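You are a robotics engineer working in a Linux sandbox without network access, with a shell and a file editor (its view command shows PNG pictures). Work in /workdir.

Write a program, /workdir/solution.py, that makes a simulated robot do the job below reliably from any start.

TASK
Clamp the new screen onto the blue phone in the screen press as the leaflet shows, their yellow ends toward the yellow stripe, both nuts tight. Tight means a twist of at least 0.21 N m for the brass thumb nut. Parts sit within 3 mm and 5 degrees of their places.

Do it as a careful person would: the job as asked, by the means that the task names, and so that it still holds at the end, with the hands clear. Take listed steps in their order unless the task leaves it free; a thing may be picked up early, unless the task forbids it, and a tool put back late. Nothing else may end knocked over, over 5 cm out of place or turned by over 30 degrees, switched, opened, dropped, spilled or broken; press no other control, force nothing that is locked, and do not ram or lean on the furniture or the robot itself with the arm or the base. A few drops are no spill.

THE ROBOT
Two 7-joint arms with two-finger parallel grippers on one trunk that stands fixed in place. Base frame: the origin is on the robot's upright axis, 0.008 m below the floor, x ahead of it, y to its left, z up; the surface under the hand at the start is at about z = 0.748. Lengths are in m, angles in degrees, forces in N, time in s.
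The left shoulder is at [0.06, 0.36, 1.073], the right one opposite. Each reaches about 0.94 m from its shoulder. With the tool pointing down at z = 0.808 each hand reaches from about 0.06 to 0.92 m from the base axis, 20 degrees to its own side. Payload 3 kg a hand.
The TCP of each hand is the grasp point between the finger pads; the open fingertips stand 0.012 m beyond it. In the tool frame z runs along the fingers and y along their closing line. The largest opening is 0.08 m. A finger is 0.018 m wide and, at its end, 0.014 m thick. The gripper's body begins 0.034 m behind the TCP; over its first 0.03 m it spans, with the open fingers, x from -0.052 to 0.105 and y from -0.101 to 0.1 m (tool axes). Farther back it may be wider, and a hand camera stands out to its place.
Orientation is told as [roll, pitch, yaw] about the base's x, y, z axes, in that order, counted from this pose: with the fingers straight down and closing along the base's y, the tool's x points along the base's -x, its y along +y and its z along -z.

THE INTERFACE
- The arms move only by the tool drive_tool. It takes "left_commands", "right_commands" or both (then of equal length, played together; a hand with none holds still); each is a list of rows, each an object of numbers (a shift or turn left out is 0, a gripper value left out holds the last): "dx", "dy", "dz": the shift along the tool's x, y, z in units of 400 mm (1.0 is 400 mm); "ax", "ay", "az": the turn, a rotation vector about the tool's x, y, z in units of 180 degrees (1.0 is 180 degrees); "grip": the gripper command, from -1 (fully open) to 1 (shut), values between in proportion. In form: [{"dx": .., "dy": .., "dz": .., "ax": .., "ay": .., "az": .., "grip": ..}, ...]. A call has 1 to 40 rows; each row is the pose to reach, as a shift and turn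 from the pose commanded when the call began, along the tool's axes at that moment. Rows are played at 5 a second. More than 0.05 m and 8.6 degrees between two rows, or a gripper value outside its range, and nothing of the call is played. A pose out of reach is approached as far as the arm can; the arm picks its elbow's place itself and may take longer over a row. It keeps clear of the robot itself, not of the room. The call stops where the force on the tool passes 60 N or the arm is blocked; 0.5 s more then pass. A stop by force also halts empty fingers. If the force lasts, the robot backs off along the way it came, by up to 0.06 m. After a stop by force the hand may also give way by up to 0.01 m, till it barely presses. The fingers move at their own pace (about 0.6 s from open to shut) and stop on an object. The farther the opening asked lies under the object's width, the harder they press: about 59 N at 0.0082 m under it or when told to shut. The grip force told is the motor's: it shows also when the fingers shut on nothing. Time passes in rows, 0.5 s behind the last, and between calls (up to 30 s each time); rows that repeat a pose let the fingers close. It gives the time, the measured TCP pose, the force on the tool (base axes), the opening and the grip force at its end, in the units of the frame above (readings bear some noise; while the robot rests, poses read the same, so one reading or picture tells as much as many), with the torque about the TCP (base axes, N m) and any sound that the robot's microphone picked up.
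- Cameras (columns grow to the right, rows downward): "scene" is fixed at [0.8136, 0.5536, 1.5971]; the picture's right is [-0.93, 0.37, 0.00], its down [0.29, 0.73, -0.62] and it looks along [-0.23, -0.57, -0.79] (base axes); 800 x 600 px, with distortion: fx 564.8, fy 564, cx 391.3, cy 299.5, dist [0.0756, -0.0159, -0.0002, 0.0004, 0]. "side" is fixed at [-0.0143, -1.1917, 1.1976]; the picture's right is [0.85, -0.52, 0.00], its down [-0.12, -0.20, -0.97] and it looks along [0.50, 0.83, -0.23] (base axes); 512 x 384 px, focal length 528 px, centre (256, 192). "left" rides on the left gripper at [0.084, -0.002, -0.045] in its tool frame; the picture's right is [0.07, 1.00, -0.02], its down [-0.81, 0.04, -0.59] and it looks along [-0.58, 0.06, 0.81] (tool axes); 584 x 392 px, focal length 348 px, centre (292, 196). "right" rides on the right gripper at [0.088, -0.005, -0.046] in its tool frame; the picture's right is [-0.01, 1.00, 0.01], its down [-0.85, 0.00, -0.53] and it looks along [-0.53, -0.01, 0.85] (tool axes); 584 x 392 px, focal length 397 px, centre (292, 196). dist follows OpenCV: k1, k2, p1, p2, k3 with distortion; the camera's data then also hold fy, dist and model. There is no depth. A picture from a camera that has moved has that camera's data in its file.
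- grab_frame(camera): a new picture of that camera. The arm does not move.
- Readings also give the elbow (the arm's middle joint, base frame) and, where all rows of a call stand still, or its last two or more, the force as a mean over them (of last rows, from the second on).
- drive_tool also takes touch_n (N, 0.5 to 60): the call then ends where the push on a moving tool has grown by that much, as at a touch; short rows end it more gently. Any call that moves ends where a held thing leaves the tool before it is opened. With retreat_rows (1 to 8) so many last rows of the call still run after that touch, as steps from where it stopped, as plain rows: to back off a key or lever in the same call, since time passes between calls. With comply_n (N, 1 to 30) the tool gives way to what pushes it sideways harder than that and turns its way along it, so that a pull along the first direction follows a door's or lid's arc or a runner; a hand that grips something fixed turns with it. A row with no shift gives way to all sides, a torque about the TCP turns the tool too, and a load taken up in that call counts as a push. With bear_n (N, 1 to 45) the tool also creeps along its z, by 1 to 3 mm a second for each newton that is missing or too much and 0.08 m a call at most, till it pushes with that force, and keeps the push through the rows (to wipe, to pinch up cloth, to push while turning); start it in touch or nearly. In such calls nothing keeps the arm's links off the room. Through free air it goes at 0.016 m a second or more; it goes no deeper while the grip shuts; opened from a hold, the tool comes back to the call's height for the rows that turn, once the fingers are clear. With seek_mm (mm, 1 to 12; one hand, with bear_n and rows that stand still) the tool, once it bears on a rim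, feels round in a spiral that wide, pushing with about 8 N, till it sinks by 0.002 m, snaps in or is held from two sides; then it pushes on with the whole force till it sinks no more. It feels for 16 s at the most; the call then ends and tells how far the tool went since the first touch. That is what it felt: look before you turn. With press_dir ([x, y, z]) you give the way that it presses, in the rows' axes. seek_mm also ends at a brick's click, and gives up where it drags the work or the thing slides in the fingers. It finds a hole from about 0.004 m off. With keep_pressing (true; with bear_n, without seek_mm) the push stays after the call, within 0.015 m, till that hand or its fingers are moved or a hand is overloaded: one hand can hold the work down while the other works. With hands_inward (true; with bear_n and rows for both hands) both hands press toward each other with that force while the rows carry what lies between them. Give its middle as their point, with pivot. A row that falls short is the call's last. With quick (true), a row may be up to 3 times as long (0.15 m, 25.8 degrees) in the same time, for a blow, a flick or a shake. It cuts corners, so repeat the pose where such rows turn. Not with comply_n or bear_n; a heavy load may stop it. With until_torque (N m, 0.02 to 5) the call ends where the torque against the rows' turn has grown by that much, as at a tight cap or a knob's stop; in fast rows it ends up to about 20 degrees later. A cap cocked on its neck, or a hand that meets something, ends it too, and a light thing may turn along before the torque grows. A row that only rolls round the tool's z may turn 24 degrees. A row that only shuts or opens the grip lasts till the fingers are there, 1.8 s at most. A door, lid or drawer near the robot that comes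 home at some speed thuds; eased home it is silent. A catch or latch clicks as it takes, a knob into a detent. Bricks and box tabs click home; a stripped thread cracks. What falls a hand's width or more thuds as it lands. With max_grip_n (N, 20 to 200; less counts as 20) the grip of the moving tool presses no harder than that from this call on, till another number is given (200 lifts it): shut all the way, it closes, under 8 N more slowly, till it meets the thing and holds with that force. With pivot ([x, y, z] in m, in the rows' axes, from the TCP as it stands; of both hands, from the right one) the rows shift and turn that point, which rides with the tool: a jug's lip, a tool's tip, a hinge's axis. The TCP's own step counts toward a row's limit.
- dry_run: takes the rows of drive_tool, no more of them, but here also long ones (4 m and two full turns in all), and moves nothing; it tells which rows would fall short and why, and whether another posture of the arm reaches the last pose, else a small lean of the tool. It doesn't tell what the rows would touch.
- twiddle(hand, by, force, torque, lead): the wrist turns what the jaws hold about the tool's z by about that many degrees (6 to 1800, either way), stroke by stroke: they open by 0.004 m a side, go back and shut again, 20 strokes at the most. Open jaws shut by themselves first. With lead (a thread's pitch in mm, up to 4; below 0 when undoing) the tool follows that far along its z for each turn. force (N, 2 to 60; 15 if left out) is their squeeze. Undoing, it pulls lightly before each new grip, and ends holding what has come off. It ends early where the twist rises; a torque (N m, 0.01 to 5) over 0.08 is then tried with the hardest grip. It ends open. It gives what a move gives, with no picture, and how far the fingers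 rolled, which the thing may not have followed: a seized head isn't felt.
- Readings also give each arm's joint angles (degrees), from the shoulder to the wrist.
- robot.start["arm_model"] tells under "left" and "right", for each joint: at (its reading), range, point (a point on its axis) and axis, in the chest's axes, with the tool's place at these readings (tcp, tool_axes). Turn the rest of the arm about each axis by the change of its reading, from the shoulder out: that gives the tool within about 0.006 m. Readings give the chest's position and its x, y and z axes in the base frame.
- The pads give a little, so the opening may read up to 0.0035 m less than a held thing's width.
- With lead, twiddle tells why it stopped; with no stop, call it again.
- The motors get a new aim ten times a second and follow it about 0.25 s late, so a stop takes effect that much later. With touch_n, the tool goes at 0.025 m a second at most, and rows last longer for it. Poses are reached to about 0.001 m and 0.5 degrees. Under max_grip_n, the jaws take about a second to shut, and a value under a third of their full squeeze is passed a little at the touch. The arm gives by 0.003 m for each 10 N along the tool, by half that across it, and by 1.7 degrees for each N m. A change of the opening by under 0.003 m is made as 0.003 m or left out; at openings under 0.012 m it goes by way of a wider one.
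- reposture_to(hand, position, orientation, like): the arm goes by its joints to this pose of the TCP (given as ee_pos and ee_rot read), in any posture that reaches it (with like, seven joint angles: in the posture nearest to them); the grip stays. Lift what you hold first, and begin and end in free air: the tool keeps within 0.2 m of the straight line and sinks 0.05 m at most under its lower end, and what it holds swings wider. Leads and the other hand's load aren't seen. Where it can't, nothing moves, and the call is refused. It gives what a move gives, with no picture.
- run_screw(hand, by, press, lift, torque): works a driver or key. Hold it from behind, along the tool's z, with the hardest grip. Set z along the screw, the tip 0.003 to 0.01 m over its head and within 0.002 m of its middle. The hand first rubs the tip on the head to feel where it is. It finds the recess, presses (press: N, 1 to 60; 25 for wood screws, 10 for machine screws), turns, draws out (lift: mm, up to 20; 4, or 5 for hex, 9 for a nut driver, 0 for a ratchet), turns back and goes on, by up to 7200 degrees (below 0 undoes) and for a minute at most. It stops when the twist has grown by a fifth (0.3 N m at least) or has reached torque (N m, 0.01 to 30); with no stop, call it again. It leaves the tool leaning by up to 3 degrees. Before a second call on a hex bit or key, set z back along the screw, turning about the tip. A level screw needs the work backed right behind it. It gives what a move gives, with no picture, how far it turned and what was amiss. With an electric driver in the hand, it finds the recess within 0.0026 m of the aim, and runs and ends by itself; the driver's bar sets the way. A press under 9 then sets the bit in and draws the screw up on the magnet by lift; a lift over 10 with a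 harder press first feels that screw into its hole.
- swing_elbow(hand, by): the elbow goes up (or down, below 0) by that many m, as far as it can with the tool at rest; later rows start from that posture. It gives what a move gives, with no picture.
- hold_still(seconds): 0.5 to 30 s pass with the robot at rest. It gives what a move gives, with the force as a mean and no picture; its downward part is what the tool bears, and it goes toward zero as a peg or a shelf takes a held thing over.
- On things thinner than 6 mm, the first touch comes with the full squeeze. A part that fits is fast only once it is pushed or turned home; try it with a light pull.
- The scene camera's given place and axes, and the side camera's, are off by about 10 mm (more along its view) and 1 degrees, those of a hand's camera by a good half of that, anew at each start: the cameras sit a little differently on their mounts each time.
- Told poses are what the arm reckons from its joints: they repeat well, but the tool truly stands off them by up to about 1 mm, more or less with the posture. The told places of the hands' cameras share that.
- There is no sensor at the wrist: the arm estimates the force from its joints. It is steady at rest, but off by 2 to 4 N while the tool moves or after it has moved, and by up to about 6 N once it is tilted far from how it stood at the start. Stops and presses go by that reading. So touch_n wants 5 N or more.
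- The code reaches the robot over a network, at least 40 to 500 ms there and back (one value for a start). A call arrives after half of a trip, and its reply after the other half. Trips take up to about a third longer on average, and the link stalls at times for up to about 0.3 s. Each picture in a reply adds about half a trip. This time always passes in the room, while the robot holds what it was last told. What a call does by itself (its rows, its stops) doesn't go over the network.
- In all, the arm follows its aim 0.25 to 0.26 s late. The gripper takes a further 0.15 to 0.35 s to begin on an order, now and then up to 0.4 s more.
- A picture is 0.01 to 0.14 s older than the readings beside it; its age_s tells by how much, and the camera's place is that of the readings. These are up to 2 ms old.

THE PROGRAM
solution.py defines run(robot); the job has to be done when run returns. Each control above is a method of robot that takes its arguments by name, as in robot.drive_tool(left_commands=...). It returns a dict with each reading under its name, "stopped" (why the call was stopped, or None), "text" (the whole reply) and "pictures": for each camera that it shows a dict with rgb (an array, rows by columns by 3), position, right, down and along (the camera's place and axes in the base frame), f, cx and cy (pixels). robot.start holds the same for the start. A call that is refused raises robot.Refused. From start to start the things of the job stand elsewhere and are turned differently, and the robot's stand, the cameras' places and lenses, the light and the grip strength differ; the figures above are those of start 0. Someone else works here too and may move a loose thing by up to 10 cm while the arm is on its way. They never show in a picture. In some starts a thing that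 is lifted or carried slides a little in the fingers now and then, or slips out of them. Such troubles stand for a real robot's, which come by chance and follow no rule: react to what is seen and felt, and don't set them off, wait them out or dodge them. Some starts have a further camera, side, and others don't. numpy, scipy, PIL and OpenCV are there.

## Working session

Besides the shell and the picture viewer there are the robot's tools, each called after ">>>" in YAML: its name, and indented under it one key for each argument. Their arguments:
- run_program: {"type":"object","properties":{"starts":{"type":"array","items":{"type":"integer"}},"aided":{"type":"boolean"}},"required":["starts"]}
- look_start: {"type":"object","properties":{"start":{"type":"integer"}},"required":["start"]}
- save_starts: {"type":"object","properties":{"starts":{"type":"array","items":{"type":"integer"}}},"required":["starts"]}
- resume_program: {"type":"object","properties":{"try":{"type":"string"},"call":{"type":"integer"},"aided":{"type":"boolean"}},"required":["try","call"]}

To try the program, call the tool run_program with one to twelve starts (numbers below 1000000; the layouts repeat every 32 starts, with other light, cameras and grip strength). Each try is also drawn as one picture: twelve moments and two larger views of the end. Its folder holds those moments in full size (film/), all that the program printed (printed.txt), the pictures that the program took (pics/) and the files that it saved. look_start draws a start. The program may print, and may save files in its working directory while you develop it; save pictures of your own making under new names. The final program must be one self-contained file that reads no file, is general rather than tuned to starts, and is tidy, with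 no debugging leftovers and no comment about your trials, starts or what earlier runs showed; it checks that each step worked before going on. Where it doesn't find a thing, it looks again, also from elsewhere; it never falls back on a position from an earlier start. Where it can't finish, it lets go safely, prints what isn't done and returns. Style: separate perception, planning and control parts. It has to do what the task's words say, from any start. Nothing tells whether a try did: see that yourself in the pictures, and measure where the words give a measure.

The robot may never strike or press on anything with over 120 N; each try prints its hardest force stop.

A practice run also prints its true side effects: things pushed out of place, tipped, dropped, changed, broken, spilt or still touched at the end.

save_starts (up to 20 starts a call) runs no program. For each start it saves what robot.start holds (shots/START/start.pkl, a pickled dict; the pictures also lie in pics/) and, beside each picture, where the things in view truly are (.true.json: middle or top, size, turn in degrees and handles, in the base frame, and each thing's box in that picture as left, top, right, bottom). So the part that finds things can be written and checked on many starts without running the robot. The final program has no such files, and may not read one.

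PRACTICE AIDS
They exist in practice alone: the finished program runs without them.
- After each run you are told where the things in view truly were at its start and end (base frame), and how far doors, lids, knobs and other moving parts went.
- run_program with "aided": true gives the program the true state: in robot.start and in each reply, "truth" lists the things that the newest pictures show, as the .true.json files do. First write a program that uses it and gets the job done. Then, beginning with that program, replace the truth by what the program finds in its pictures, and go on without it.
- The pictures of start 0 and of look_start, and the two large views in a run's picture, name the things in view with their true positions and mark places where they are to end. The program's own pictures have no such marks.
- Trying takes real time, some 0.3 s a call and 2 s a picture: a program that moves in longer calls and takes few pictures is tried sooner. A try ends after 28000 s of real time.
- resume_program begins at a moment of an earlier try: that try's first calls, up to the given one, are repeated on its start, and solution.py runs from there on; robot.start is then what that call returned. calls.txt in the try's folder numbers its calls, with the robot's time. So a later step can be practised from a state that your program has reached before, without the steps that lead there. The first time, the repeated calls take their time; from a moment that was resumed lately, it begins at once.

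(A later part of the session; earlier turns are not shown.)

```bash
cd /workdir && cat src/30_space.py src/40_control.py
```

```text
# =============================================================================
# Planning: reach, room and routes
# =============================================================================

FULL_OPENING = 0.08
UPPER_ARM, FOREARM, WRIST_OFFSET, HAND_LENGTH = 0.3266, 0.3928, 0.088, 0.207
FOREARM_KINK = np.radians(12.13)    # between the forearm's axis and the elbow-wrist line


@dataclass
class Posture:
    """How an arm stands, elbow up, at each of several tool poses."""
    slack: np.ndarray       # how much farther the wrist could reach
    bend: np.ndarray        # the angle between forearm and tool
    roll: np.ndarray        # the last joint's angle
    wrist: np.ndarray
    forearm: np.ndarray


def shortfall(value, wanted):
    return np.clip(1 - value / wanted, 0, 1)


class Reach:
    """What one arm can reach, and how comfortably."""

    def __init__(self, side, start):
        joints = start["arm_model"][side]
        self.side = side
        self.shoulder = np.add(start["chest position"], joints["point"][0])
        self.roll_middle = np.mean(joints["range"][6])
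        self.roll_span = np.ptp(joints["range"][6]) / 2
        self.sense = 1 if side == "left" else -1
        self.resting = self.on_own_side(0.42, 0.42, 1.08, 22)

    def on_own_side(self, x, y, z, pitch):
        return tool_pose((x, y * self.sense, z)) @ turn(y=pitch)

    def posture(self, tools):
        fingers = tools[..., :3, 2]
        flange = place_of(tools) - HAND_LENGTH * fingers
        forearm = flange - self.shoulder
        for _ in range(5):
            outward = unit(forearm - fingers * dot(forearm, fingers)[..., None])
            wrist = flange - WRIST_OFFSET * outward
            span = norm(wrist - self.shoulder, axis=-1)
            line = unit(wrist - self.shoulder)
            cosine = (span ** 2 + FOREARM ** 2 - UPPER_ARM ** 2) / (2 * span * FOREARM)
            dip = np.arccos(np.clip(cosine, -1, 1)) + FOREARM_KINK
            above = unit(UP - line * line[..., 2:])
            forearm = line * np.cos(dip)[..., None] - above * np.sin(dip)[..., None]
        bend = np.degrees(np.arctan2(dot(forearm, outward), dot(forearm, fingers)))
        spin = np.arctan2(-dot(outward, tools[..., :3, 1]), -dot(outward, tools[..., :3, 0]))
        roll = wrap(self.sense * np.degrees(spin), self.roll_middle)
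        return Posture(UPPER_ARM + FOREARM - span, bend, roll, wrist, forearm)

    def strain(self, tools):
        """A cost that grows toward the arm's limits and is infinite beyond them."""
        posture = self.posture(tools)
        roll_left = self.roll_span - abs(posture.roll - self.roll_middle)
        idle_hand = place_of(self.resting)[:2] * (1, -1)
        apart = np.minimum(norm(posture.wrist[..., :2] - idle_hand, axis=-1),
                           norm(place_of(tools)[..., :2] - idle_hand, axis=-1))
        within = ((posture.slack > 4 * MM) & (posture.slack < 0.51) & (posture.bend > 16)
                  & (roll_left > 0) & (apart > 0.28))
        cost = (shortfall(posture.slack, 0.02) + 4 * shortfall(posture.bend, 38)
                + 2 * shortfall(roll_left, 14) + 6 * shortfall(apart, 0.42))
        return np.where(within, cost, np.inf)


def lattice(xs, ys, zs):
    return np.array(list(itertools.product(xs, ys, zs)), float) * MM


def finger_points(shut, opened):
    """Points on the fingers, over their travel between two openings."""
    travel = (opened - shut) / 2 / MM
    across = np.linspace(-9, 9, 5)
    finger = np.vstack([lattice(across, np.linspace(0, travel + 14, 6), (12, 6, 0)),
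                        lattice(across * 1.15, (8, travel + 18), (-4,)),
                        lattice(across * 1.15, (10, travel + 22), (-11,)),
                        lattice(across * 1.15, (13, 20, travel + 26), (-18, -26))])
    finger[:, 1] += shut / 2
    return np.vstack([finger, finger * (1, -1, 1)])


def hand_points(mount):
    """Points on the gripper's body, its camera and the wrist's last link."""
    wide = np.linspace(-103, 103, 19)
    camera = carry(mount, lattice((-13, 0, 13), (-13, 0, 13), (0, -13, -26)))
    stalk = np.linspace((0.03, 0, -0.085), camera.mean(axis=0) + 6 * MM * UP, 5)
    return np.vstack([lattice((-19, -6, 6, 19), wide, (-34,)),
                      lattice((-22, 22), wide, (-48, -64)),
                      lattice((-26, 0, 26), wide[::3], (-100,)),
                      lattice((-52, -38), (-18, -6, 6, 18), (-43, -56, -69, -82)),
                      lattice((-44, 0, 44), (-90, -44, 0, 44), (-105, -150)),
                      camera, stalk])


def forearm_points(tools, posture):
    """Points under the wrist and the forearm."""
    ball = np.vstack([at_height(circle(55, corners=8), -10), at_height(circle(33, corners=5), -45),
                      [(0, 0, -0.055)]])
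    sideways = 0.07 * unit(np.cross(posture.forearm, tools[..., :3, 2]))
    centres = np.stack([posture.wrist - back * posture.forearm + side * sideways
                        for back in (-0.03, 0.05, 0.13) for side in (-1, 0, 1)], axis=-2)
    return (centres[..., None, :] + ball).reshape(*tools.shape[:-2], 9 * len(ball), 3)


def part_points(part):
    """Points all over a part, in its own frame and at its true size."""
    solids = part.shape.solids
    spokes = [np.linspace(solid, np.roll(solid, 1, axis=0), 12).reshape(-1, 3) for solid in solids]
    return np.unique(np.round(np.vstack(spokes) * part.scale / 0.004) * 0.004, axis=0)


def footprints(thing):
    """Yield (outline, top, extra margin) for the columns of space that a thing fills."""
    corners = carry(thing.model, thing.shape.corners)
    if thing.shape is LEAFLET:
        foot, top = corners[::2], corners[1::2]
        for share in np.linspace(0, 1, 30):
            line = foot + share * (top - foot)
            yield np.vstack([line, top])[:, :2], line[0, 2] + 0.01, 4 * MM
    elif thing.shape in TALL_THINGS:
        yield circle(TALL_RADIUS, *thing.middle[:2]), corners[:, 2].min(), 2 * MM
        yield corners[:, :2], corners[:, 2].max(), 2 * MM
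    else:
        for solid in thing.shape.solids:
            corners = carry(thing.model, solid)
            yield corners[:, :2], corners[:, 2].max(), 0.0


class Room:
    """Height maps of the bench, with every thing widened by one of three margins."""

    CORNER, CELLS = np.array([0.0, -0.95]), (1350, 1900)
    SNUG, SAFE, WIDE = 1.5 * MM, 6 * MM, 16 * MM

    def __init__(self, things, bench_z):
        columns = sorted((c for thing in things for c in footprints(thing)), key=lambda c: c[1])
        self.maps = {}
        for margin in (self.SNUG, self.SAFE, self.WIDE):
            heights = self.maps[margin] = np.full(self.CELLS, bench_z, np.float32)
            for outline, top, extra in columns:
                cells = np.round((outline - self.CORNER) / MM).astype(np.int32)
                hull = cv2.convexHull(cells[:, ::-1].copy())
                cv2.fillConvexPoly(heights, hull, float(top))
                cv2.polylines(heights, [hull], True, float(top), int(2 * (margin + extra) / MM))

    def headroom(self, points, margin):
        """How far the lowest of each set of points stays above what lies under it."""
        cells = np.clip(((points[..., :2] - self.CORNER) / MM + 0.5).astype(int),
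                        0, np.subtract(self.CELLS, 1))
        return (points[..., 2] - self.maps[margin][cells[..., 0], cells[..., 1]]).min(axis=-1)


def sweep(start, end, yaw_change=None):
    """Tool poses along a line, with lean and yaw changing evenly, a row's step apart."""
    (lean, yaw), (end_lean, end_yaw) = lean_and_yaw(start), lean_and_yaw(end)
    yaw_change = wrap(end_yaw - yaw, yaw_change or 0.0)
    count = int(max(distance(start, end) / 0.035,
                    np.hypot(norm(end_lean - lean), yaw_change) / 7.2)) + 1
    return [tool_pose(place_of(start) + share * (place_of(end) - place_of(start)),
                      lean + share * (end_lean - lean), yaw + share * yaw_change)
            for share in np.arange(1, count + 1) / count]


def spin_between(reach, roll, goal):
    """The yaw change that takes the last joint to its angle at the goal, not through its stop."""
    return reach.sense * float(reach.posture(goal).roll - roll)


def is_roomy(room, reach, tools, body):
    """Whether hand, load and forearm are well clear of everything at these poses."""
    posture = reach.posture(tools)
    return ((room.headroom(carry(tools, body), room.WIDE) > 10 * MM)
            & (room.headroom(forearm_points(tools, posture), room.SAFE) > 5 * MM))


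def plan_route(room, reach, start, roll, goal, body):
    """The lowest clear way: up, across and down, drawn in toward the shoulder if need be."""
    spin = spin_between(reach, roll, goal)
    lowest = min(start[2, 3], goal[2, 3])
    fallback = None
    for drawn_in, rise in itertools.product((0, 0.06, 0.14), (0, 0.03, 0.06, 0.1, 0.14, 0.19)):
        first, last = (shift(z=max(lowest + rise - pose[2, 3], 0)) @ pose for pose in (start, goal))
        across = np.array([first] + sweep(first, last, spin))
        inward = unit((reach.shoulder - place_of(across)) * (1, 1, 0))
        bow = np.sin(np.linspace(0, np.pi, len(across)))[:, None]
        across[:, :3, 3] += drawn_in * bow * inward
        halves = np.array([blend(a, b, 0.5) for a, b in zip(across, across[1:])])
        posture = reach.posture(across)
        if is_roomy(room, reach, np.vstack([across[1:-1], halves]), body).all():
            if posture.slack.min() > 0 and posture.bend.min() > 8:
                return [*across, goal]
            fallback = fallback or [*across, goal]
    if fallback is None:
        raise Setback(f"the {reach.side} hand has no clear way")
    return fallback


def plan_viewpoint(room, reach, mount, target, range_, yaw, leeway=90):
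    """The easiest tool pose, near this yaw, whose camera looks down on the target."""
    leans = [lean for lean in itertools.product(range(-40, 41, 10), repeat=2) if norm(lean) < 43]
    options = list(itertools.product(leans, range(-leeway, leeway + 1, 30), (0, 0.04, 0.09, 0.15)))
    tools = np.array([tool_pose((0, 0, 0), lean, yaw + aside) for lean, aside, _ in options])
    aside, farther = np.array([option[1:] for option in options]).T
    sights = tools @ mount @ turn(x=3)
    tools[:, :3, 3] = target - place_of(sights) - sights[:, :3, 2] * (range_ + farther)[:, None]
    slant = 180 - tilt_of(sights)
    cost = (reach.strain(tools) + (slant / 25) ** 2 + ((180 - tilt_of(tools)) / 40) ** 2
            + abs(aside) / 45 + farther / 0.03)
    body = np.vstack([hand_points(mount), finger_points(FULL_OPENING, FULL_OPENING)])
    rays = np.linspace(target + 0.05 * UP, place_of(tools @ mount), 20, axis=1)
    cost[~is_roomy(room, reach, tools, body) | (room.headroom(rays, room.WIDE) < 0)] = np.inf
    if not np.isfinite(cost.min()):
        raise Setback(f"the {reach.side} hand has nowhere to look from")
    return tools[cost.argmin()]


# =============================================================================
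# Control
# =============================================================================

def told_tool_pose(readings, side):
    pose = shift(*readings[f"{side}_ee_pos"])
    pose[:3, :3] = Rotation.from_euler("xyz", readings[f"{side}_ee_rot"], degrees=True).as_matrix()
    return pose @ FINGERS_DOWN


def in_steps(start, poses):
    """The same way, filled in so that no step is longer than a row may be."""
    steps = []
    for end in poses:
        size = max(distance(start, end) / 0.04, angle_between(start, end) / 8.2)
        if size > 1e-3:
            count = int(size) + 1
            steps += [blend(start, end, (i + 1) / count) for i in range(count)]
        start = end
    return steps


class Arm:
    """One arm with its gripper and camera, driven in poses of the base frame."""

    ROWS_PER_CALL = 21

    def __init__(self, robot, side):
        self.robot, self.side = robot, side
        self.readings = robot.start
        self.reach = Reach(side, robot.start)
        self.told_aim = told_tool_pose(robot.start, side)
        self.camera = HandCamera(robot.start["pictures"][side], self.told_aim)

    def reading(self, name):
        return np.asarray(self.readings[f"{self.side}_{name}"], float)

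    @property
    def pose(self):
        return self.camera.arm_error @ told_tool_pose(self.readings, self.side)

    @property
    def aim(self):
        """The pose last commanded, from which the rows of the next call count."""
        return self.camera.arm_error @ self.told_aim

    @aim.setter
    def aim(self, pose):
        self.told_aim = inv(self.camera.arm_error) @ pose

    @property
    def opening(self):
        return float(self.reading("opening"))

    @property
    def roll(self):
        return self.reading("joint angles")[6]

    def look(self):
        picture = self.robot.grab_frame(camera=self.side)["pictures"][self.side]
        return View(picture, self.camera, self.opening)

    def send(self, rows, **options):
        self.readings = self.robot.drive_tool(**{f"{self.side}_commands": rows}, **options)
        return self.readings["stopped"]

    def row(self, pose):
        step = inv(self.aim) @ pose
        values = np.r_[place_of(step) / 0.4, Rotation.from_matrix(step[:3, :3]).as_rotvec() / np.pi]
        return dict(zip(("dx", "dy", "dz", "ax", "ay", "az"), values.tolist()))

    def follow(self, poses, in_contact=False, **options):
        """Drive through these poses; returns why the arm stopped early, or None.

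        The commanded pose can't be read. It is kept here, and drawn toward the
        measured pose whenever nothing pushes the tool off it.
        """
        steps = in_steps(self.aim, poses)
        for first in range(0, len(steps), self.ROWS_PER_CALL):
            leg = steps[first:first + self.ROWS_PER_CALL]
            stopped = self.send([self.row(pose) for pose in leg], **options)
            if stopped or distance(self.pose, leg[-1]) > 6 * MM \
                    or angle_between(self.pose, leg[-1]) > 3:
                self.aim = self.pose
                return stopped or "the arm fell short"
            self.aim = blend(leg[-1], self.pose, 0.0 if in_contact else 0.35)
        return None

    def go(self, poses):
        stopped = self.follow(poses)
        if stopped:
            raise Setback(f"the {self.side} arm stopped: {stopped}")

    def feel_toward(self, goal, slow=0.02, touch=7.0):
        """Go straight for the goal, the last part slowly; returns how far short a touch left it."""
        length = max(distance(self.aim, goal), 0.1 * MM)
        marks = np.r_[np.arange(0, min(slow, length), 2.5 * MM), np.arange(slow, length, 5 * MM)]
        poses = [blend(goal, self.aim, mark / length) for mark in marks[::-1]]
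        self.follow(poses, in_contact=True, touch_n=touch)
        return distance(self.pose, goal)

    def rise(self, height):
        self.go([shift(z=height) @ self.aim])

    def open(self, opening=FULL_OPENING):
        self.send([{"grip": 1 - 2 * min(opening, FULL_OPENING) / FULL_OPENING}])

    def shut(self, force):
        for _ in range(3):
            self.send([{"grip": 1.0}], max_grip_n=force)
            if self.reading("grip_force") > 0.5 * force:
                return
```

```bash
cd /workdir && cat src/35_grasp.py
```

```text
# =============================================================================
# Planning: grips and moves of parts
# =============================================================================

@dataclass
class Line:
    """A line across a part along which the jaws can close, in nominal millimetres."""
    x: float
    y: float
    yaw: float
    width: float
    cost: float = 0.0
    most_tilt: float = 45.0


@dataclass
class Handling:
    """How one kind of part is held and set down."""
    lines: list
    floors: dict        # heights of the fingertips above its underside (mm), with their costs
    force: float        # the squeeze (N)
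    most_lean: int      # by how much it may go into its seat aslant
    most_drop: float    # from how far above its seat it may be let go


def across(width, offsets):
    return [Line(x, 0, 0, width, (x / 28) ** 2) for x in offsets]


HANDLING = {
    STOP: Handling([Line(0, 8.5, 90, 31.4), Line(8.5, 0, 0, 31.4), Line(0, 0, 45, 44.4, 3),
                    Line(-12, 8.5, 0, 14.4, 2, 10), Line(8.5, -12, 90, 14.4, 2, 10)],
                   {3: 0, 6: 0.3, 9: 1}, 40, 6, 5 * MM),
    PHONE: Handling(across(58, range(-30, 31, 10)), {1.5: 0, 4: 1.5}, 30, 21, 8 * MM),
    SCREEN: Handling(across(58, range(-16, 17, 8)), {-1.5: 0, 0.7: 3}, 20, 21, 8 * MM),
    PAD: Handling(across(56, range(-30, 31, 10)), {2: 0}, 20, 21, 6 * MM),
    BAR: Handling(across(48, range(-60, 61, 15)), {2: 0}, 50, 9, 14 * MM),
    NUT: Handling([Line(0, 0, 0, 27.6)], {3: 0}, 35, 0, 0.0),
}
TILTS = range(-45, 46, 5)   # of the tool about its closing line
FINGER_GAP = 3.5 * MM       # between each open finger and the part
TIP_GAP, HAND_GAP = 0.5 * MM, 3 * MM    # under the fingertips and under the hand
SECOND_MOVE_COST = 5.0


@dataclass
class Grip:
    pose: np.ndarray    # of the tool, in the part's frame
    yaw: float
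    width: float
    cost: float


def grip_pose(line_pose, tilt, floor, top):
    """The tool, tilted about its closing line, with the pads on a band of these heights."""
    sine, cosine = np.sin(np.radians(tilt)), np.cos(np.radians(tilt))
    band = (floor + top) / 2
    back = 12 * MM + (9 * MM * abs(sine) - (band - floor)) / cosine
    return line_pose @ shift(z=band) @ FINGERS_DOWN @ turn(y=tilt) @ shift(z=-back)


def pinches(part):
    """Yield the grips that hold a part between the jaws."""
    handling, unit_length = HANDLING[part.shape], MM * part.scale
    flips = (0, 180) if len(part.shape.twins) == 1 else (0,)
    for line, flip, floor, tilt in itertools.product(handling.lines, flips, handling.floors, TILTS):
        if abs(tilt) <= line.most_tilt:
            yaw = line.yaw + flip
            line_pose = shift(line.x * unit_length, line.y * unit_length) @ turn(z=yaw)
            yield Grip(grip_pose(line_pose, tilt, floor * unit_length, part.size[2]), yaw,
                       line.width * unit_length,
                       line.cost + handling.floors[floor] + (tilt / 22) ** 2)


def pushes(part):
    """Yield the grips that set both fingertips, side by side, just behind one edge of a part."""
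    floor, top = -3 * MM if part.shape is SCREEN else 2 * MM, part.size[2]
    for yaw, flip, tilt in itertools.product(range(0, 360, 90), (0, 180), TILTS):
        slant = np.radians(abs(tilt))
        behind = (part.size[yaw // 90 % 2] / 2 + FINGER_GAP
                  + 9 * MM / np.cos(slant) + (top - floor) / 2 * np.tan(slant))
        line_pose = turn(z=yaw) @ shift(x=-behind) @ turn(z=flip)
        yield Grip(grip_pose(line_pose, tilt, floor, top), yaw, 0.15 * part.size[1], (tilt / 22) ** 2)


def rib_grips(rest):
    """Yield the grips that hold the rest by a rib."""
    for rib, y, flip, tilt in itertools.product(
            rest.shape.solids[1:], np.linspace(-0.075, 0.075, 11), (90, 270), TILTS):
        line_pose = shift(rib[:, 0].mean(), y) @ turn(z=flip)
        yield Grip(grip_pose(line_pose, tilt, 8 * MM, rest.size[2]), flip,
                   (RIB_WIDTH + 8) * MM, (tilt / 22) ** 2)


@dataclass
class Rating:
    """Tool poses that take or leave a part at one place, and their costs, grip by grip."""
    costs: np.ndarray
    tools: np.ndarray

    def of_best_variants(self):
        best = self.costs.argmin(axis=0), np.arange(self.costs.shape[1])
        return Rating(self.costs[best], self.tools[best])


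class Grasping:
    """The ways in which one hand can take and leave parts of one shape."""

    def __init__(self, reach, mount, part, grips):
        self.reach, self.part, self.hand = reach, part, hand_points(mount)
        self.grips = [grip for grip in grips if self.spares_part(grip)]
        self.costs = np.array([grip.cost for grip in self.grips])
        self.poses = np.array([grip.pose for grip in self.grips])
        self.fingers = np.array([finger_points(grip.width, grip.width + 2 * FINGER_GAP)
                                 for grip in self.grips])
        self.twins = np.array([turn(z=twin) for twin in part.shape.twins])

    def spares_part(self, grip):
        """Whether all of the hand but its fingers stays off the part."""
        from_middle = carry(grip.pose, self.hand) - self.part.shape.middle * self.part.scale
        return (abs(from_middle) - self.part.size / 2).max(axis=1).min() > HAND_GAP

    def rate(self, room, tools, costs=0.0, most_rise=0.0):
        """Rate tool poses (variants by grips), each raised as far as the room demands."""
        costs = costs + self.reach.strain(tools)
        reached = np.nonzero(np.isfinite(costs))
        poses = tools[reached]
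        fingers, hand = carry(poses, self.fingers[reached[1]]), carry(poses, self.hand)
        forearm = forearm_points(poses, self.reach.posture(poses))
        rise = np.max([TIP_GAP - room.headroom(fingers, room.SNUG),
                       HAND_GAP - room.headroom(hand, room.SAFE),
                       3 * HAND_GAP - room.headroom(forearm, room.SAFE)], axis=0).clip(0)
        crowding = (0.5 * (room.headroom(fingers, room.SAFE) < -rise)
                    + 0.8 * (room.headroom(hand, room.WIDE) < -rise))
        costs[reached] += np.where(rise > most_rise, np.inf, crowding + rise / (3 * MM))
        tools[reached + (2, 3)] += rise
        return Rating(costs, tools)

    def rate_taking(self, room, pose):
        return self.rate(room, pose @ self.twins[:, None] @ self.poses).of_best_variants()

    def rate_pushing(self, room, pose, yaw):
        costs = np.array([0.0 if grip.yaw == yaw else np.inf for grip in self.grips])
        return self.rate(room, pose @ self.poses[None], costs).of_best_variants()

    def rate_leaving(self, room, seat):
        handling = HANDLING[self.part.shape]
        leans = np.arange(-handling.most_lean, handling.most_lean + 1, 3)
        leaning = np.array([[self.leaning(lean, grip.yaw) for grip in self.grips] for lean in leans])
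        tools = seat @ self.twins[:, None, None] @ leaning @ self.poses
        costs = np.tile(abs(leans) * 6 / max(handling.most_lean, 1), len(self.twins))
        rating = self.rate(room, np.concatenate(tools), costs[:, None], handling.most_drop)
        return rating.of_best_variants()

    def leaning(self, lean, yaw):
        """The part with one gripped side raised, resting on the edge of the other."""
        middle = shift(*self.part.shape.middle * self.part.scale) @ turn(z=yaw)
        pose = middle @ turn(x=lean) @ inv(middle)
        return shift(z=-carry(pose, self.part.shape.corners * self.part.scale)[:, 2].min()) @ pose


SEATING, SETTING_ASIDE, PUSHING, SLIDING = "seat", "set aside", "push", "slide"


@dataclass
class Move:
    """One hand brings a part into its seat or, on the way there, to another place."""
    kind: str
    side: str
    part: Thing
    goal: np.ndarray        # the part's pose afterwards
    width: float
    taking: np.ndarray      # the tool's poses
    leaving: np.ndarray
    cost: float


def cheapest_move(kind, grasping, part, goal, taking, leaving):
    costs = grasping.costs + taking.costs + leaving.costs
    best = costs.argmin()
    return Move(kind, grasping.reach.side, part, goal, grasping.grips[best].width,
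                taking.tools[best], leaving.tools[best], costs[best])


def by_cost(move):
    return move.cost


def is_free(room, part, pose):
    return room.headroom(carry(pose, part_points(part)), room.SNUG) > -3 * MM


def spare_places(bench, room, part):
    """Poses, on the rest or on bare bench before the press, where a part can wait."""
    radius = norm(part.size[:2]) / 2
    spots = carry(bench.press.pose, lattice(range(-210, 301, 30), range(110, 261, 30), (0,)))
    spots[:, 2] = bench.z
    free = np.full(len(spots), 0.17)
    for ring in np.arange(0.16, -0.001, -0.01):
        height = np.clip(ring - radius - 0.04, 2 * MM, 0.03)
        around = spots[:, None] + at_height(circle(ring / MM, corners=48), height / MM)
        free[room.headroom(around, room.SAFE) < 0] = ring
    chosen = []
    for index in np.argsort(0.15 * abs(spots[:, 1]) - free):
        apart = all(norm(spots[index] - other) > 0.1 for other in chosen)
        if len(chosen) < 4 and free[index] > part.size[1] / 2 + 0.02 and apart:
            chosen.append(spots[index])
    yaws = yaw_of(bench.press.pose) + np.arange(0, 360 // len(part.shape.twins), 45)
    places = [shift(*spot) @ turn(z=yaw) for spot in chosen for yaw in yaws]
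    if bench.rest and part.shape in (PHONE, SCREEN):
        ribs = bench.rest.pose @ shift(z=REST_HEIGHT * MM * part.scale)
        places += [ribs @ shift(y=y) @ turn(z=yaw) for y in (-0.045, 0.045) for yaw in (0, 180)]
    return [place for place in places if is_free(room, part, place)]


def push_ways(bench, room, part):
    """Yield (direction in the part's frame, end pose) for pushes with nothing in the way."""
    for yaw in range(0, 360, 90):
        for length in np.arange(0.02, 0.17, 0.02):
            end = part.pose @ shift(*turn(z=yaw)[:3, 0] * length)
            if not (bench.bears(end) and is_free(room, part, end)):
                break
            yield yaw, end


def slide_ways(bench):
    """Yield the poses to which the rest can be slid with what lies on it."""
    load = [bench.rest, *bench.riders]
    room = bench.room(*load)
    for yaw in range(90, 271, 30):
        for length in np.arange(0.02, 0.11, 0.02):
            slide = shift(*turn(z=yaw)[:3, 0] * length)
            if not all(is_free(room, thing, slide @ thing.pose) for thing in load):
                break
            yield slide @ bench.rest.pose


def plan_slides(bench, hands, goals):
    """Yield the cheapest move that slides the rest to each of these poses."""
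    rest = bench.rest
    graspings = [Grasping(*hand, rest, rib_grips(rest)) for hand in hands]
    takings = [(hand, hand.rate_taking(bench.room(rest), rest.pose)) for hand in graspings]
    room = bench.room(rest, *bench.riders)
    for goal in goals:
        yield min((cheapest_move(SLIDING, hand, rest, goal, taking, hand.rate_taking(room, goal))
                   for hand, taking in takings), key=by_cost)


class MovePlanner:
    """Chooses the moves that bring the parts of one shape into their seats."""

    def __init__(self, bench, hands, shape):
        sample = Thing(shape, np.eye(4), bench.press.scale)
        self.bench, self.hands, self.shape = bench, hands, shape
        self.pinching = [Grasping(*hand, sample, pinches(sample)) for hand in hands]
        self.pushing = [Grasping(*hand, sample, pushes(sample)) for hand in hands]

    def next_move(self):
        best = self.seating()
        seat = best.goal
        if best.cost > 1.5 * SECOND_MOVE_COST:
            for part in self.bench.lying(self.shape):
                best = min([best, *self.detours(part, seat)], key=by_cost)
        if not np.isfinite(best.cost):
            raise Setback(f"no hand can bring the {self.shape.name} to its seat")
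        return best

    def seating(self):
        """The cheapest move in the best pairing of loose parts with free seats."""
        moves = []
        for part in self.bench.lying(self.shape):
            room = self.bench.room(part)
            takings = [(hand, hand.rate_taking(room, part.pose)) for hand in self.pinching]
            moves.append([
                min((cheapest_move(SEATING, hand, part, seat, taking, hand.rate_leaving(room, seat))
                     for hand, taking in takings), key=by_cost)
                for seat in self.bench.free_seats(self.shape)])
        pairs = linear_sum_assignment([[min(move.cost, 100) for move in row] for row in moves])
        return min((moves[i][j] for i, j in zip(*pairs)), key=by_cost)

    def detours(self, part, seat):
        """Yield first moves after which a new grip brings the part to the seat."""
        room = self.bench.room(part)
        leavings = [(hand, hand.rate_leaving(room, seat)) for hand in self.pinching]

        def onward(place, room=room, third_move=4 * SECOND_MOVE_COST):
            return SECOND_MOVE_COST + min(
                min(hand.costs + hand.rate_taking(room, place).costs + leaving.costs.clip(0, third_move))
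                for hand, leaving in leavings)

        takings = [(hand, hand.rate_taking(room, part.pose)) for hand in self.pinching]
        for place in spare_places(self.bench, room, part):
            move = min((cheapest_move(SETTING_ASIDE, hand, part, place, taking,
                                      hand.rate_taking(room, place))
                        for hand, taking in takings), key=by_cost)
            yield replace(move, cost=move.cost + onward(place, third_move=np.inf))
        for yaw, place in push_ways(self.bench, room, part):
            move = min((cheapest_move(PUSHING, hand, part, place,
                                      hand.rate_pushing(room, part.pose, yaw),
                                      hand.rate_pushing(room, place, yaw))
                        for hand in self.pushing), key=by_cost)
            yield replace(move, cost=move.cost + onward(place) + SECOND_MOVE_COST)
        if self.bench.rest and part in self.bench.riders:
            for move in plan_slides(self.bench, self.hands, slide_ways(self.bench)):
                after = self.bench.with_rest_at(move.goal)
                rider = after.lying(part.shape)[0]
                cost = move.cost + onward(rider.pose, after.room(rider)) + SECOND_MOVE_COST
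                yield replace(move, cost=cost + distance(rider.pose, part.pose) / 0.03)


@dataclass
class Stroke:
    """The arc through which one hand turns a nut clockwise, again and again."""
    side: str
    tools: np.ndarray
    width: float
    cost: float


def turning_grips(nut):
    """Yield the grips whose pads cover a nut's head all the way down its thread."""
    for tilt in TILTS:
        yield Grip(grip_pose(np.eye(4), tilt, 3 * MM, nut.size[2] + 9 * MM), 0, nut.size[1],
                   (tilt / 22) ** 2)


def plan_stroke(room, hands, nut):
    """The easiest stroke, up to half a turn, for a nut as it will sit when done up."""
    step = 7.5
    circuit = np.array([nut.pose @ turn(z=-yaw) for yaw in np.arange(0, 540, step)])
    strokes = []
    for reach, mount in hands:
        hand = Grasping(reach, mount, nut, turning_grips(nut))
        rating = hand.rate(room, circuit[:, None] @ hand.poses)
        for steps in range(4, 25, 2):
            worst = sliding_window_view(rating.costs, steps + 1, axis=0).max(axis=-1)
            costs = hand.costs + worst + 600 / (steps * step)
            first, grip = np.unravel_index(costs.argmin(), costs.shape)
            strokes.append(Stroke(reach.side, rating.tools[first:first + steps + 1, grip],
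                                  nut.size[1], costs.min()))
    best = min(strokes, key=by_cost)
    if not np.isfinite(best.cost):
        raise Setback("no hand has room to turn the nut")
    return best
```

```bash
cd /workdir && cat src/50_job.py tmp/dev.py tmp/resume.py tmp/x.py tmp/lib.py tmp/world.py
```

```text
# =============================================================================
# The job
# =============================================================================

SURVEY_STATIONS = ((0.42, 0.14, 1.08, 22), (0.56, 0.14, 1.09, 14), (0.70, 0.14, 1.10, 5),
                   (0.70, 0.42, 1.10, 5), (0.56, 0.42, 1.09, 14), (0.42, 0.42, 1.08, 22))
CALIBRATION_YAWS = (-50, 20, 90, 160)
SLIDING_IN_JAWS = (4, 0.5, 4, 0, 6, 1, 0)


class Job:
    def __init__(self, robot):
        self.arms = {side: Arm(robot, side) for side in SIDES}
        self.bench = None

    @property
    def hands(self):
        return [(arm.reach, arm.camera.mount) for arm in self.arms.values()]

    # --- Getting about ---

    def drive(self, arm, goal, load=None):
        body = [hand_points(arm.camera.mount), finger_points(arm.opening, arm.opening)]
        if load:
            body.append(carry(load.pose, part_points(load)))
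        arm.go(plan_route(self.bench.room(), arm.reach, arm.aim, arm.roll, goal, np.vstack(body)))

    def park(self, arm):
        if distance(arm.aim, arm.reach.resting) > 0.01:
            self.drive(arm, arm.reach.resting)

    def travel(self, arm, goal, load=None):
        for other in self.arms.values():
            if other is not arm:
                self.park(other)
        self.drive(arm, goal, load)

    # --- Looking ---

    def look_at(self, arm, target, range_, yaw, leeway=90):
        self.travel(arm, plan_viewpoint(self.bench.room(), arm.reach, arm.camera.mount,
                                        target, range_, yaw, leeway))
        view = arm.look()
        for shape in TALL_THINGS:
            self.bench.note([view], shape)
        return view

    def look_over(self, arm, thing, tool):
        return self.look_at(arm, thing.middle, 0.14 + 0.5 * thing.size[0], lean_and_yaw(tool)[1])

    def survey(self):
        """Pictures of the whole bench, from well above everything on it."""
        def visit(arm, station):
            goal = arm.reach.on_own_side(*station)
            arm.go(sweep(arm.aim, goal, spin_between(arm.reach, arm.roll, goal)))

        views = []
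        for arm in self.arms.values():
            visit(arm, SURVEY_STATIONS[-1])
        for arm, station in itertools.product(self.arms.values(), SURVEY_STATIONS):
            visit(arm, station)
            views.append(arm.look())
        return views

    def take_stock(self, views, z):
        press = calibrate_on_press(views, z)
        if not press:
            raise Unfinished("the screen press was not found")
        self.bench = Bench(press, views)

    def get_bearings(self):
        views = [arm.look() for arm in self.arms.values()] + self.survey()
        self.take_stock(views, 0.756)
        for arm, yaw in itertools.product(self.arms.values(), CALIBRATION_YAWS):
            target = carry(self.bench.press.model, np.array([0.03, 0, 0]))[0]
            with suppress(Setback):
                views.append(self.look_at(arm, target, 0.23, -yaw * arm.reach.sense, leeway=30))
        self.take_stock(views, self.bench.level(0))

    def size_up(self, arm, move):
        """Look at a part from above and from close by; returns it as it truly lies."""
        arm.open(move.width + 2 * FINGER_GAP)
        part, views = move.part, [self.look_over(arm, move.part, move.taking)]
        for is_close in (False, True):
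            if is_close:
                self.travel(arm, shift(z=0.045) @ part.pose @ inv(move.part.pose) @ move.taking)
                views.append(arm.look())
            part = fit_thing(part, views, AT_ANY_HEIGHT, (12, 6, 3, 2))
            support = fit_thing(part, views[-1:], reaches=(4, 2), least_shown=0.2).support
            LOG("size_up", part, move.part, support)
            if support < (0.3 if move.kind == SLIDING else 0.55):
                self.bench.loose.remove(move.part)
                raise Setback(f"the {part.shape.name} is no longer where it was")
        return part

    # --- Handling parts ---

    def take(self, arm, move, part):
        """Close the jaws on a part; returns the part in the tool's frame."""
        taking = part.pose @ inv(move.part.pose) @ move.taking
        if arm.feel_toward(taking) > 2.5 * MM:
            raise Setback(f"the fingers met something beside the {part.shape.name}")
        if move.kind != PUSHING:
            arm.shut(HANDLING[part.shape].force if part.shape in KIT else 25)
        LOG("take", arm.opening - move.width)
        x, _, z = place_of(inv(arm.pose) @ taking)
        return part.at(shift(x, 0, z) @ inv(taking) @ part.pose)

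    def in_hand(self, arm, load):
        seen = fit_thing(load.at(arm.pose @ load.pose), [arm.look()], SLIDING_IN_JAWS,
                         (24, 12, 6, 3, 2), 0.15, arm.pose)
        seen.pose = inv(arm.pose) @ seen.pose
        LOG("in_hand", seen, load)
        return seen

    def carry_out(self, move):
        arm = self.arms[move.side]
        LOG("move", move)
        part = self.size_up(arm, move)
        load = self.take(arm, move, part)
        if move.kind in (PUSHING, SLIDING):
            arm.feel_toward(shift(*(place_of(move.leaving) - place_of(move.taking))) @ arm.aim, 0, 15)
            arm.open(move.width + 2 * FINGER_GAP)
            arm.rise(0.03)
            self.bench = self.bench.with_rest_at(move.goal)
            return
        self.bench.loose.remove(move.part)
        self.in_hand(arm, load)
        arm.rise(0.015)
        release = move.leaving @ inv(move.taking) @ move.part.pose
        room = self.bench.room()
        lift = 0.012 - room.headroom(carry(release, part_points(part)), room.WIDE)
        self.travel(arm, shift(z=lift) @ release @ inv(load.pose), load)
        self.in_hand(arm, load)
        short = arm.feel_toward(release @ inv(load.pose), slow=lift)
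        LOG("set", short, arm)
        arm.open(move.width + 2 * FINGER_GAP)
        arm.rise(0.03)
        placed = part.at(move.goal)
        (self.bench.fitted if move.kind == SEATING else self.bench.loose).append(placed)
        if move.kind == SEATING:
            seen = fit_thing(placed, [self.look_over(arm, placed, arm.aim)], ANY_WAY)
            LOG("check", seen, placed)

    def install(self, shape):
        for _ in range(4 * KIT[shape]):
            if not self.bench.free_seats(shape):
                return
            try:
                if not self.bench.lying(shape):
                    for arm in self.arms.values():
                        self.park(arm)
                    self.bench.note(self.survey(), shape)
                self.carry_out(MovePlanner(self.bench, self.hands, shape).next_move())
            except Setback as setback:
                print(setback)
                for arm in self.arms.values():
                    if arm.aim[2, 3] < self.bench.z + 0.05:
                        arm.rise(0.04)
        raise Unfinished(shape.name)


def run(robot):
    job = Job(robot)
    job.get_bearings()
    LOG("bench", job)
    for shape in KIT:
        job.install(shape)
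    LOG("end", job)


import pickle, traceback
np.set_printoptions(precision=2, suppress=True, linewidth=200)
_run = run
import builtins
_log = open('log.txt', 'w')
def print(*a, **k): builtins.print(' '.join(' '.join(map(str, a)).split()), file=_log, flush=True)
NAMES={'corner stop':STOP,'brass thumb nut':NUT,'red press pad':PAD,'new white screen':SCREEN,'screenless blue phone':PHONE,'black pressure bar':BAR,'cleaning alcohol bottle':BOTTLE_CAP,'cotton bud pot':POT_LID}
class Spy:
    def __init__(s, r): s.r, s.start, s.n, s.truth, s.t, s.log = r, r.start, 0, [], 0, []
    def __getattr__(s, name):
        def call(**k):
            out = getattr(s.r, name)(**k); s.n += 1; s.t = out.get('t', s.t)
            if name == 'grab_frame': s.truth = out.get('truth') or []
            s.log.append((s.n, name, {a: b for a, b in out.items() if a != 'pictures'}))
            if out.get('stopped'): print(f'   [{s.n}] stopped:', out['stopped'][:110])
            for line in out['text'].splitlines():
                if 'sound' in line.lower() or 'heard' in line.lower(): print(f'   [{s.n}]', line[:100])
            return out
        return call
def six(p): return np.r_[place_of(p) / MM, Rotation.from_matrix(p[:3, :3]).as_rotvec(degrees=True)].round(1)
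def dif(a, b): return np.r_[(place_of(a) - place_of(b)) / MM, Rotation.from_matrix(a[:3, :3] @ b[:3, :3].T).as_rotvec(degrees=True)].round(1)
def vs_truth(t):
    c = [x for x in SPY.truth if NAMES.get(x['name']) is t.shape]
    if not c: return ''
    x = min(c, key=lambda x: norm(x['centre'] - t.middle))
    return f"T {((x['centre'] - t.middle) / MM).round(1)} yaw {wrap(4*(x['yaw'] - yaw_of(t.pose)))/4:.0f} tilt {x['tilt']}"
def LOG(tag, *a):
    h = f'[{SPY.n} t{SPY.t:.0f}] {tag}'
    if tag == 'move':
        m = a[0]; print(h, m.kind, m.side, m.part.shape.name, m.part.middle * 100, f'w{m.width/MM:.0f} cost {m.cost:.1f} tilt {180-tilt_of(m.taking):.0f} lean {tilt_of(m.leaving@inv(m.taking)@m.part.pose):.0f}')
    elif tag == 'size_up': print(' ', h, dif(a[0].pose, a[1].pose), f'{a[0].support:.2f} {a[2]:.2f}', vs_truth(a[0]))
    elif tag == 'in_hand':
        arm = [x for x in JOB.arms.values() if distance(x.aim, x.reach.resting) > .01][0]
        print(' ', h, dif(a[0].pose, a[1].pose), f'{a[0].support:.2f}', vs_truth(a[1].at(arm.pose @ a[1].pose)))
    elif tag == 'check': print(' ', h, dif(a[0].pose, a[1].pose), f'{a[0].support:.2f}', vs_truth(a[1]))
    elif tag == 'set': print(' ', h, f'{a[0]/MM:.1f}', a[1].reading('wrist_force'))
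    elif tag == 'take': print(' ', h, f'{a[0]/MM:.1f}')
    elif tag in ('bench', 'end'):
        B = a[0].bench; print(h, place_of(B.press.pose) / MM, f'{yaw_of(B.press.pose):.1f} s{B.press.scale:.4f} z{B.z/MM:.1f} sup{B.press.support:.2f} leaf', six(inv(B.press.pose) @ B.leaflet.pose), f'{B.leaflet.scale:.2f} {B.leaflet.support:.2f}', [six(x.camera.mount_error) for x in a[0].arms.values()], [six(x.camera.arm_error)[:3] for x in a[0].arms.values()])
        print('  ', ' '.join(f'{t.shape.name.split()[-1]}:{t.support:.2f}' for t in B.loose + [B.rest] if t))
    else: print(' ', h, *a)
_init = Job.__init__
def _spy_init(s, r):
    global JOB; JOB = s; _init(s, r)
Job.__init__ = _spy_init
def save_state():
    B = JOB.bench
    th = lambda t: t and (t.shape.name, t.pose, t.scale, t.shape.size)
    st = dict(SPY.start); st['pictures'] = {s: st['pictures'][s] for s in SIDES if s in st['pictures']}
    pickle.dump(dict(start=st, log=SPY.log, cams={s: vars(a.camera) for s, a in JOB.arms.items()},
                     bench=B and dict(press=th(B.press), leaflet=th(B.leaflet), rest=th(B.rest), loose=[th(t) for t in B.loose], fitted=[th(t) for t in B.fitted])), open('state.pkl', 'wb'))
def run(robot):
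    global SPY; SPY = Spy(robot); SPY.Refused = robot.Refused
    try: _run(SPY)
    except Exception: traceback.print_exc(file=_log); traceback.print_exc(limit=-2, file=__import__('sys').stdout); _log.flush()
    save_state()
def restore(robot, path):
    S = pickle.load(open(path, 'rb'))
    st = dict(S['start']); st.update({k: v for k, v in robot.start.items() if k != 'pictures'}); robot.start = st
    job = Job(robot)
    for s, a in job.arms.items(): vars(a.camera).update(S['cams'][s])
    sh = {x.name: x for x in (*KIT, *TALL_THINGS, PRESS, LEAFLET)}
    th = lambda t: t and Thing(sh.get(t[0]) or rest_shape(*t[3] / MM), t[1], t[2])
    B = job.bench = Bench.__new__(Bench); b = S['bench']
    B.press, B.leaflet, B.rest, B.loose, B.fitted = th(b['press']), th(b['leaflet']), th(b['rest']), [th(t) for t in b['loose']], [th(t) for t in b['fitted']]
    return job
def _run(robot):
    job = restore(robot, '/workdir/runs/010_start21/state.pkl'); B = job.bench
    nut = [t for t in B.fitted if t.shape is NUT][0]; arm = job.arms['left']; home = arm.aim
    def yaw():
        arm.look(); c = [x for x in SPY.truth if 'nut' in x['name'] and norm(x['centre'] - nut.middle) < .03]
        return 67 - c[0]['yaw']
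    for T in (.2, .25, .3, .35, .4, .5, .6, .2, .3, .4, .5, .6):
        arm.shut(200); y0 = yaw(); p = arm.pose
        arm.follow([arm.aim @ turn(z=-y0 - 4)], in_contact=True)
        s = arm.send([arm.row(arm.aim @ turn(z=a)) for a in range(1, 41)], until_torque=T); arm.aim = arm.pose
        y1 = yaw(); print('R', T, bool(s), 'past', y1, 'slip', round(angle_between(arm.pose, p) - (y1 - y0), 1), arm.reading('moment')[2], arm.opening)
        arm.follow([arm.aim @ turn(z=-50)], in_contact=True); arm.open(.038); arm.go([home])
    for T in (.25, .3, .4):
        arm.readings = robot.twiddle(hand='left', by=180, force=20, torque=T, lead=1.3); arm.aim = arm.pose
        print('R twiddle', T, 'past', yaw(), arm.readings['text'].splitlines()[0][:200])
        arm.go([home]); arm.shut(200); arm.follow([arm.aim @ turn(z=-50)], in_contact=True); arm.open(.038); arm.go([home])
    arm.open(.038); arm.rise(.1)
import glob,sys,pickle,json,time,types
sys.path.insert(0,'/workdir/tmp')
from mont import mont
for _f in sorted(glob.glob('/workdir/src/[0-8]*.py')): exec(compile(open(_f).read(),_f,'exec'))
np.set_printoptions(precision=3,suppress=True,linewidth=200)
def rpose(d,h):
    T=shift(*d[h+'_ee_pos']); T[:3,:3]=Rotation.from_euler('xyz',d[h+'_ee_rot'],degrees=True).as_matrix(); return T@FINGERS_DOWN
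def draw(view,things,k=1):
    im=cv2.resize(view.rgb[...,::-1],None,fx=k,fy=k,interpolation=cv2.INTER_CUBIC)
    for t in things:
        tc=inv(view.pose)@t.model
        for ch,P,n in expected_edges(view,t.shape,tc):
            u=view.pixels(carry(tc,P)); sh=view.shows(u); o,f=search_edges(view,ch,u.clip(-100,900),n,2)
            for p,s,g in zip(u,sh,f&(abs(o)<1.2)):
                if abs(p).max()<2000: cv2.circle(im,tuple(int(round(a)) for a in (p+.5)*k-.5),0 if k<2 else 1,(255,0,0) if not s else (0,255,0) if g else (0,0,255),-1)
    return im

from ortho import truth
NAMES={'corner stop':STOP,'brass thumb nut':NUT,'red press pad':PAD,'new white screen':SCREEN,'screenless blue phone':PHONE,'black pressure bar':BAR,'cleaning alcohol bottle':BOTTLE_CAP,'cotton bud pot':POT_LID}
def true_things(T):
    sc=[t for t in T if 'bar' in t['name']][0]['size'][0]/.2326
    out=[]
    for t in T:
        sh=NAMES.get(t['name'])
        if sh: out.append(Thing(sh,shift(*t['centre'][:2],t['foot_top_z'][0])@turn(z=t['yaw']+180*(sh in (PHONE,SCREEN))),1 if sh in (BOTTLE_CAP,POT_LID) else sc))
    return out,sc,[t for t in T if 'bar' in t['name']][0]['foot_top_z'][0]
def shot(s):
    st=pickle.load(open(f'/workdir/shots/{s}/start.pkl','rb'))
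    return st,[View(st['pictures'][h],HandCamera(st['pictures'][h],rpose(st,h)),.08) for h in SIDES],*true_things(truth(s))
def crop(view,things,r=60,k=2):
    c=view.project(things[0].middle[None])[0]; im=cv2.copyMakeBorder(draw(view,things,k),*[400*k]*4,0); c=((c.clip(-200,700)+400)*k).astype(int)
    return im[c[1]-r*k:c[1]+r*k,c[0]-r*k:c[0]+r*k]

class Run:
    def __init__(s,r):
        s.dir=glob.glob(f'/workdir/runs/{r}')[0]; S=s.S=pickle.load(open(s.dir+'/state.pkl','rb')); s.cams={}
        for h in SIDES: s.cams[h]=HandCamera.__new__(HandCamera); vars(s.cams[h]).update(S['cams'][h])
        sh={x.name:x for x in (*KIT,*TALL_THINGS,PRESS,LEAFLET)}; th=lambda t:t and Thing(sh.get(t[0]) or rest_shape(*t[3]/MM),t[1],t[2])
        B=s.B=Bench.__new__(Bench); b=S['bench']
        B.press,B.leaflet,B.rest,B.loose,B.fitted=th(b['press']),th(b['leaflet']),th(b['rest']),[th(t) for t in b['loose']],[th(t) for t in b['fitted']]
        s.hands=[(Reach(h,S['start']),s.cams[h].mount) for h in SIDES]
    def readings(s,n): return ([s.S['start']]+[d for k,name,d in s.S['log'] if k<=n and 'left_ee_pos' in d])[-1]
    def view(s,n):
        fs=sorted((f for f in glob.glob(f'{s.dir}/pics/*.png') if '/000_' not in f),key=lambda f:int(f.split('/')[-1].split('_')[0])); g=[k for k,name,d in s.S['log'] if name=='grab_frame']; f=fs[g.index(n)]; h='left' if 'left' in f else 'right'; assert len(fs)==len(g),(len(fs),len(g))
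        p=json.load(open(f[:-3]+'json')); p['rgb']=cv2.imread(f)[...,::-1].copy(); d=s.readings(n)
        v=View(p,s.cams[h],d[h+'_opening']); v.tool=s.cams[h].arm_error@rpose(d,h); return v
from lib import *
def world(s):
    """Bench from truth + start pictures (cameras shifted so the parts match the truth)."""
    st,views,T,sc,z=shot(s)
    for v in views:
        d=[place_of(t.pose)-place_of(f.pose) for t in T for f in find_like(v,t.at(shift(z=t.pose[2,3]))) if distance(f.pose,t.pose)<.02]
        if d: v.camera.arm_error=shift(*np.median(d,axis=0)[:2])
    P=max([p for p in (find_press(v,z+.016*sc) for v in views) if p],key=lambda p:p.support)
    P=Thing(PRESS,shift(*place_of(P.pose)[:2],z+.016*sc)@turn(z=yaw_of(P.pose)),sc)
    bp=lambda x,y:Thing(LEAFLET,P.pose@shift(x,y,-.016*sc))
    L=max([fit_thing(bp(x,y),views,OF_ANY_SIZE,(30,20,10,5,3)) for x in (-.05,0,.05) for y in (-.065,-.105)],key=lambda f:f.support)
    B=Bench.__new__(Bench); B.press,B.leaflet,B.fitted=P,L,[]; B.loose=[t.at(shift(z=(z+REST_HEIGHT*MM*sc*(t.shape in(PHONE,SCREEN)))-t.pose[2,3])@t.pose) for t in T]
    R=[t for t in truth(s) if 'rest' in t['name']]; S=B.lying(SCREEN)[0]
    R=R[0] if R else dict(centre=(S.middle+B.lying(PHONE)[0].middle)/2,yaw=yaw_of(S.pose),size=(.11,.19))
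    B.rest=Thing(rest_shape(R['size'][0]/MM,R['size'][1]/MM,REST_HEIGHT*sc),shift(*R['centre'][:2],z)@turn(z=R['yaw'])); B.views=views
    return B,[(Reach(h,st),v.camera.mount) for h,v in zip(SIDES,views)]
def simulate(B,hands):
    out=[]
    for sh in KIT:
        n=0
        while B.free_seats(sh) and B.lying(sh):
            n+=1
            try:
                if n>3*KIT[sh]: raise Setback()
                m=MovePlanner(B,hands,sh).next_move()
            except Setback:
                out.append(sh.name[-4:].strip().upper()+'!!'); B.loose=[t for t in B.loose if t.shape is not sh]; B.fitted+=[Thing(sh,p,B.press.scale) for p in B.free_seats(sh)]; break
            held=m.leaving@inv(m.taking)@m.part.pose
            out.append(f"{sh.name.split()[-1][:2]}{m.side[0].upper()}{'' if m.kind==SEATING else {PUSHING:'~',SLIDING:'=',SETTING_ASIDE:'>'}[m.kind]}{m.cost:.0f}/t{180-tilt_of(m.taking):.0f}"+(f"l{tilt_of(held):.0f}" if tilt_of(held)>1 else ''))
            if m.kind==SLIDING: B=B.with_rest_at(m.goal); out[-1]+=f'd{distance(m.goal,m.part.pose):.2f}'; continue
            B.loose.remove(m.part); (B.fitted if m.kind==SEATING else B.loose).append(m.part.at(m.goal))
    return ' '.join(out)
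if __name__=='__main__':
  for s in map(int,sys.argv[1:]):
    B,hands=world(s); t0=time.time(); o=simulate(B,hands); r=inv(B.press.pose)@B.leaflet.pose
    print(s,f'L{r[1,3]:.3f},{B.leaflet.support:.1f}',o,f'{time.time()-t0:.0f}s',flush=True)
```

View /workdir/start0/pics/000_scene.png

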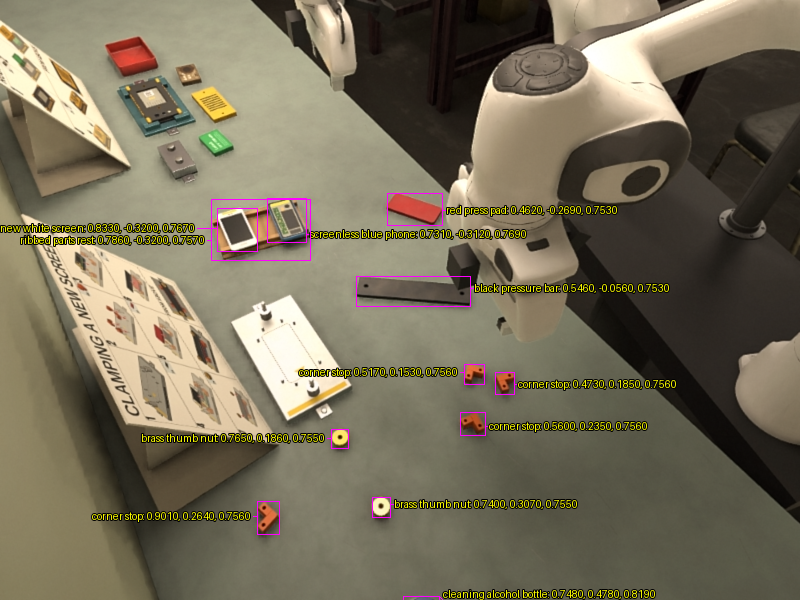

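```bash
cd /workdir && cat runs/010_start21/log.txt; ls runs/010_start21
```

```text
calls.txt
film
film.png
pics
printed.txt
solution.py
state.pklcat: runs/010_start21/log.txt: No such file or directory
```

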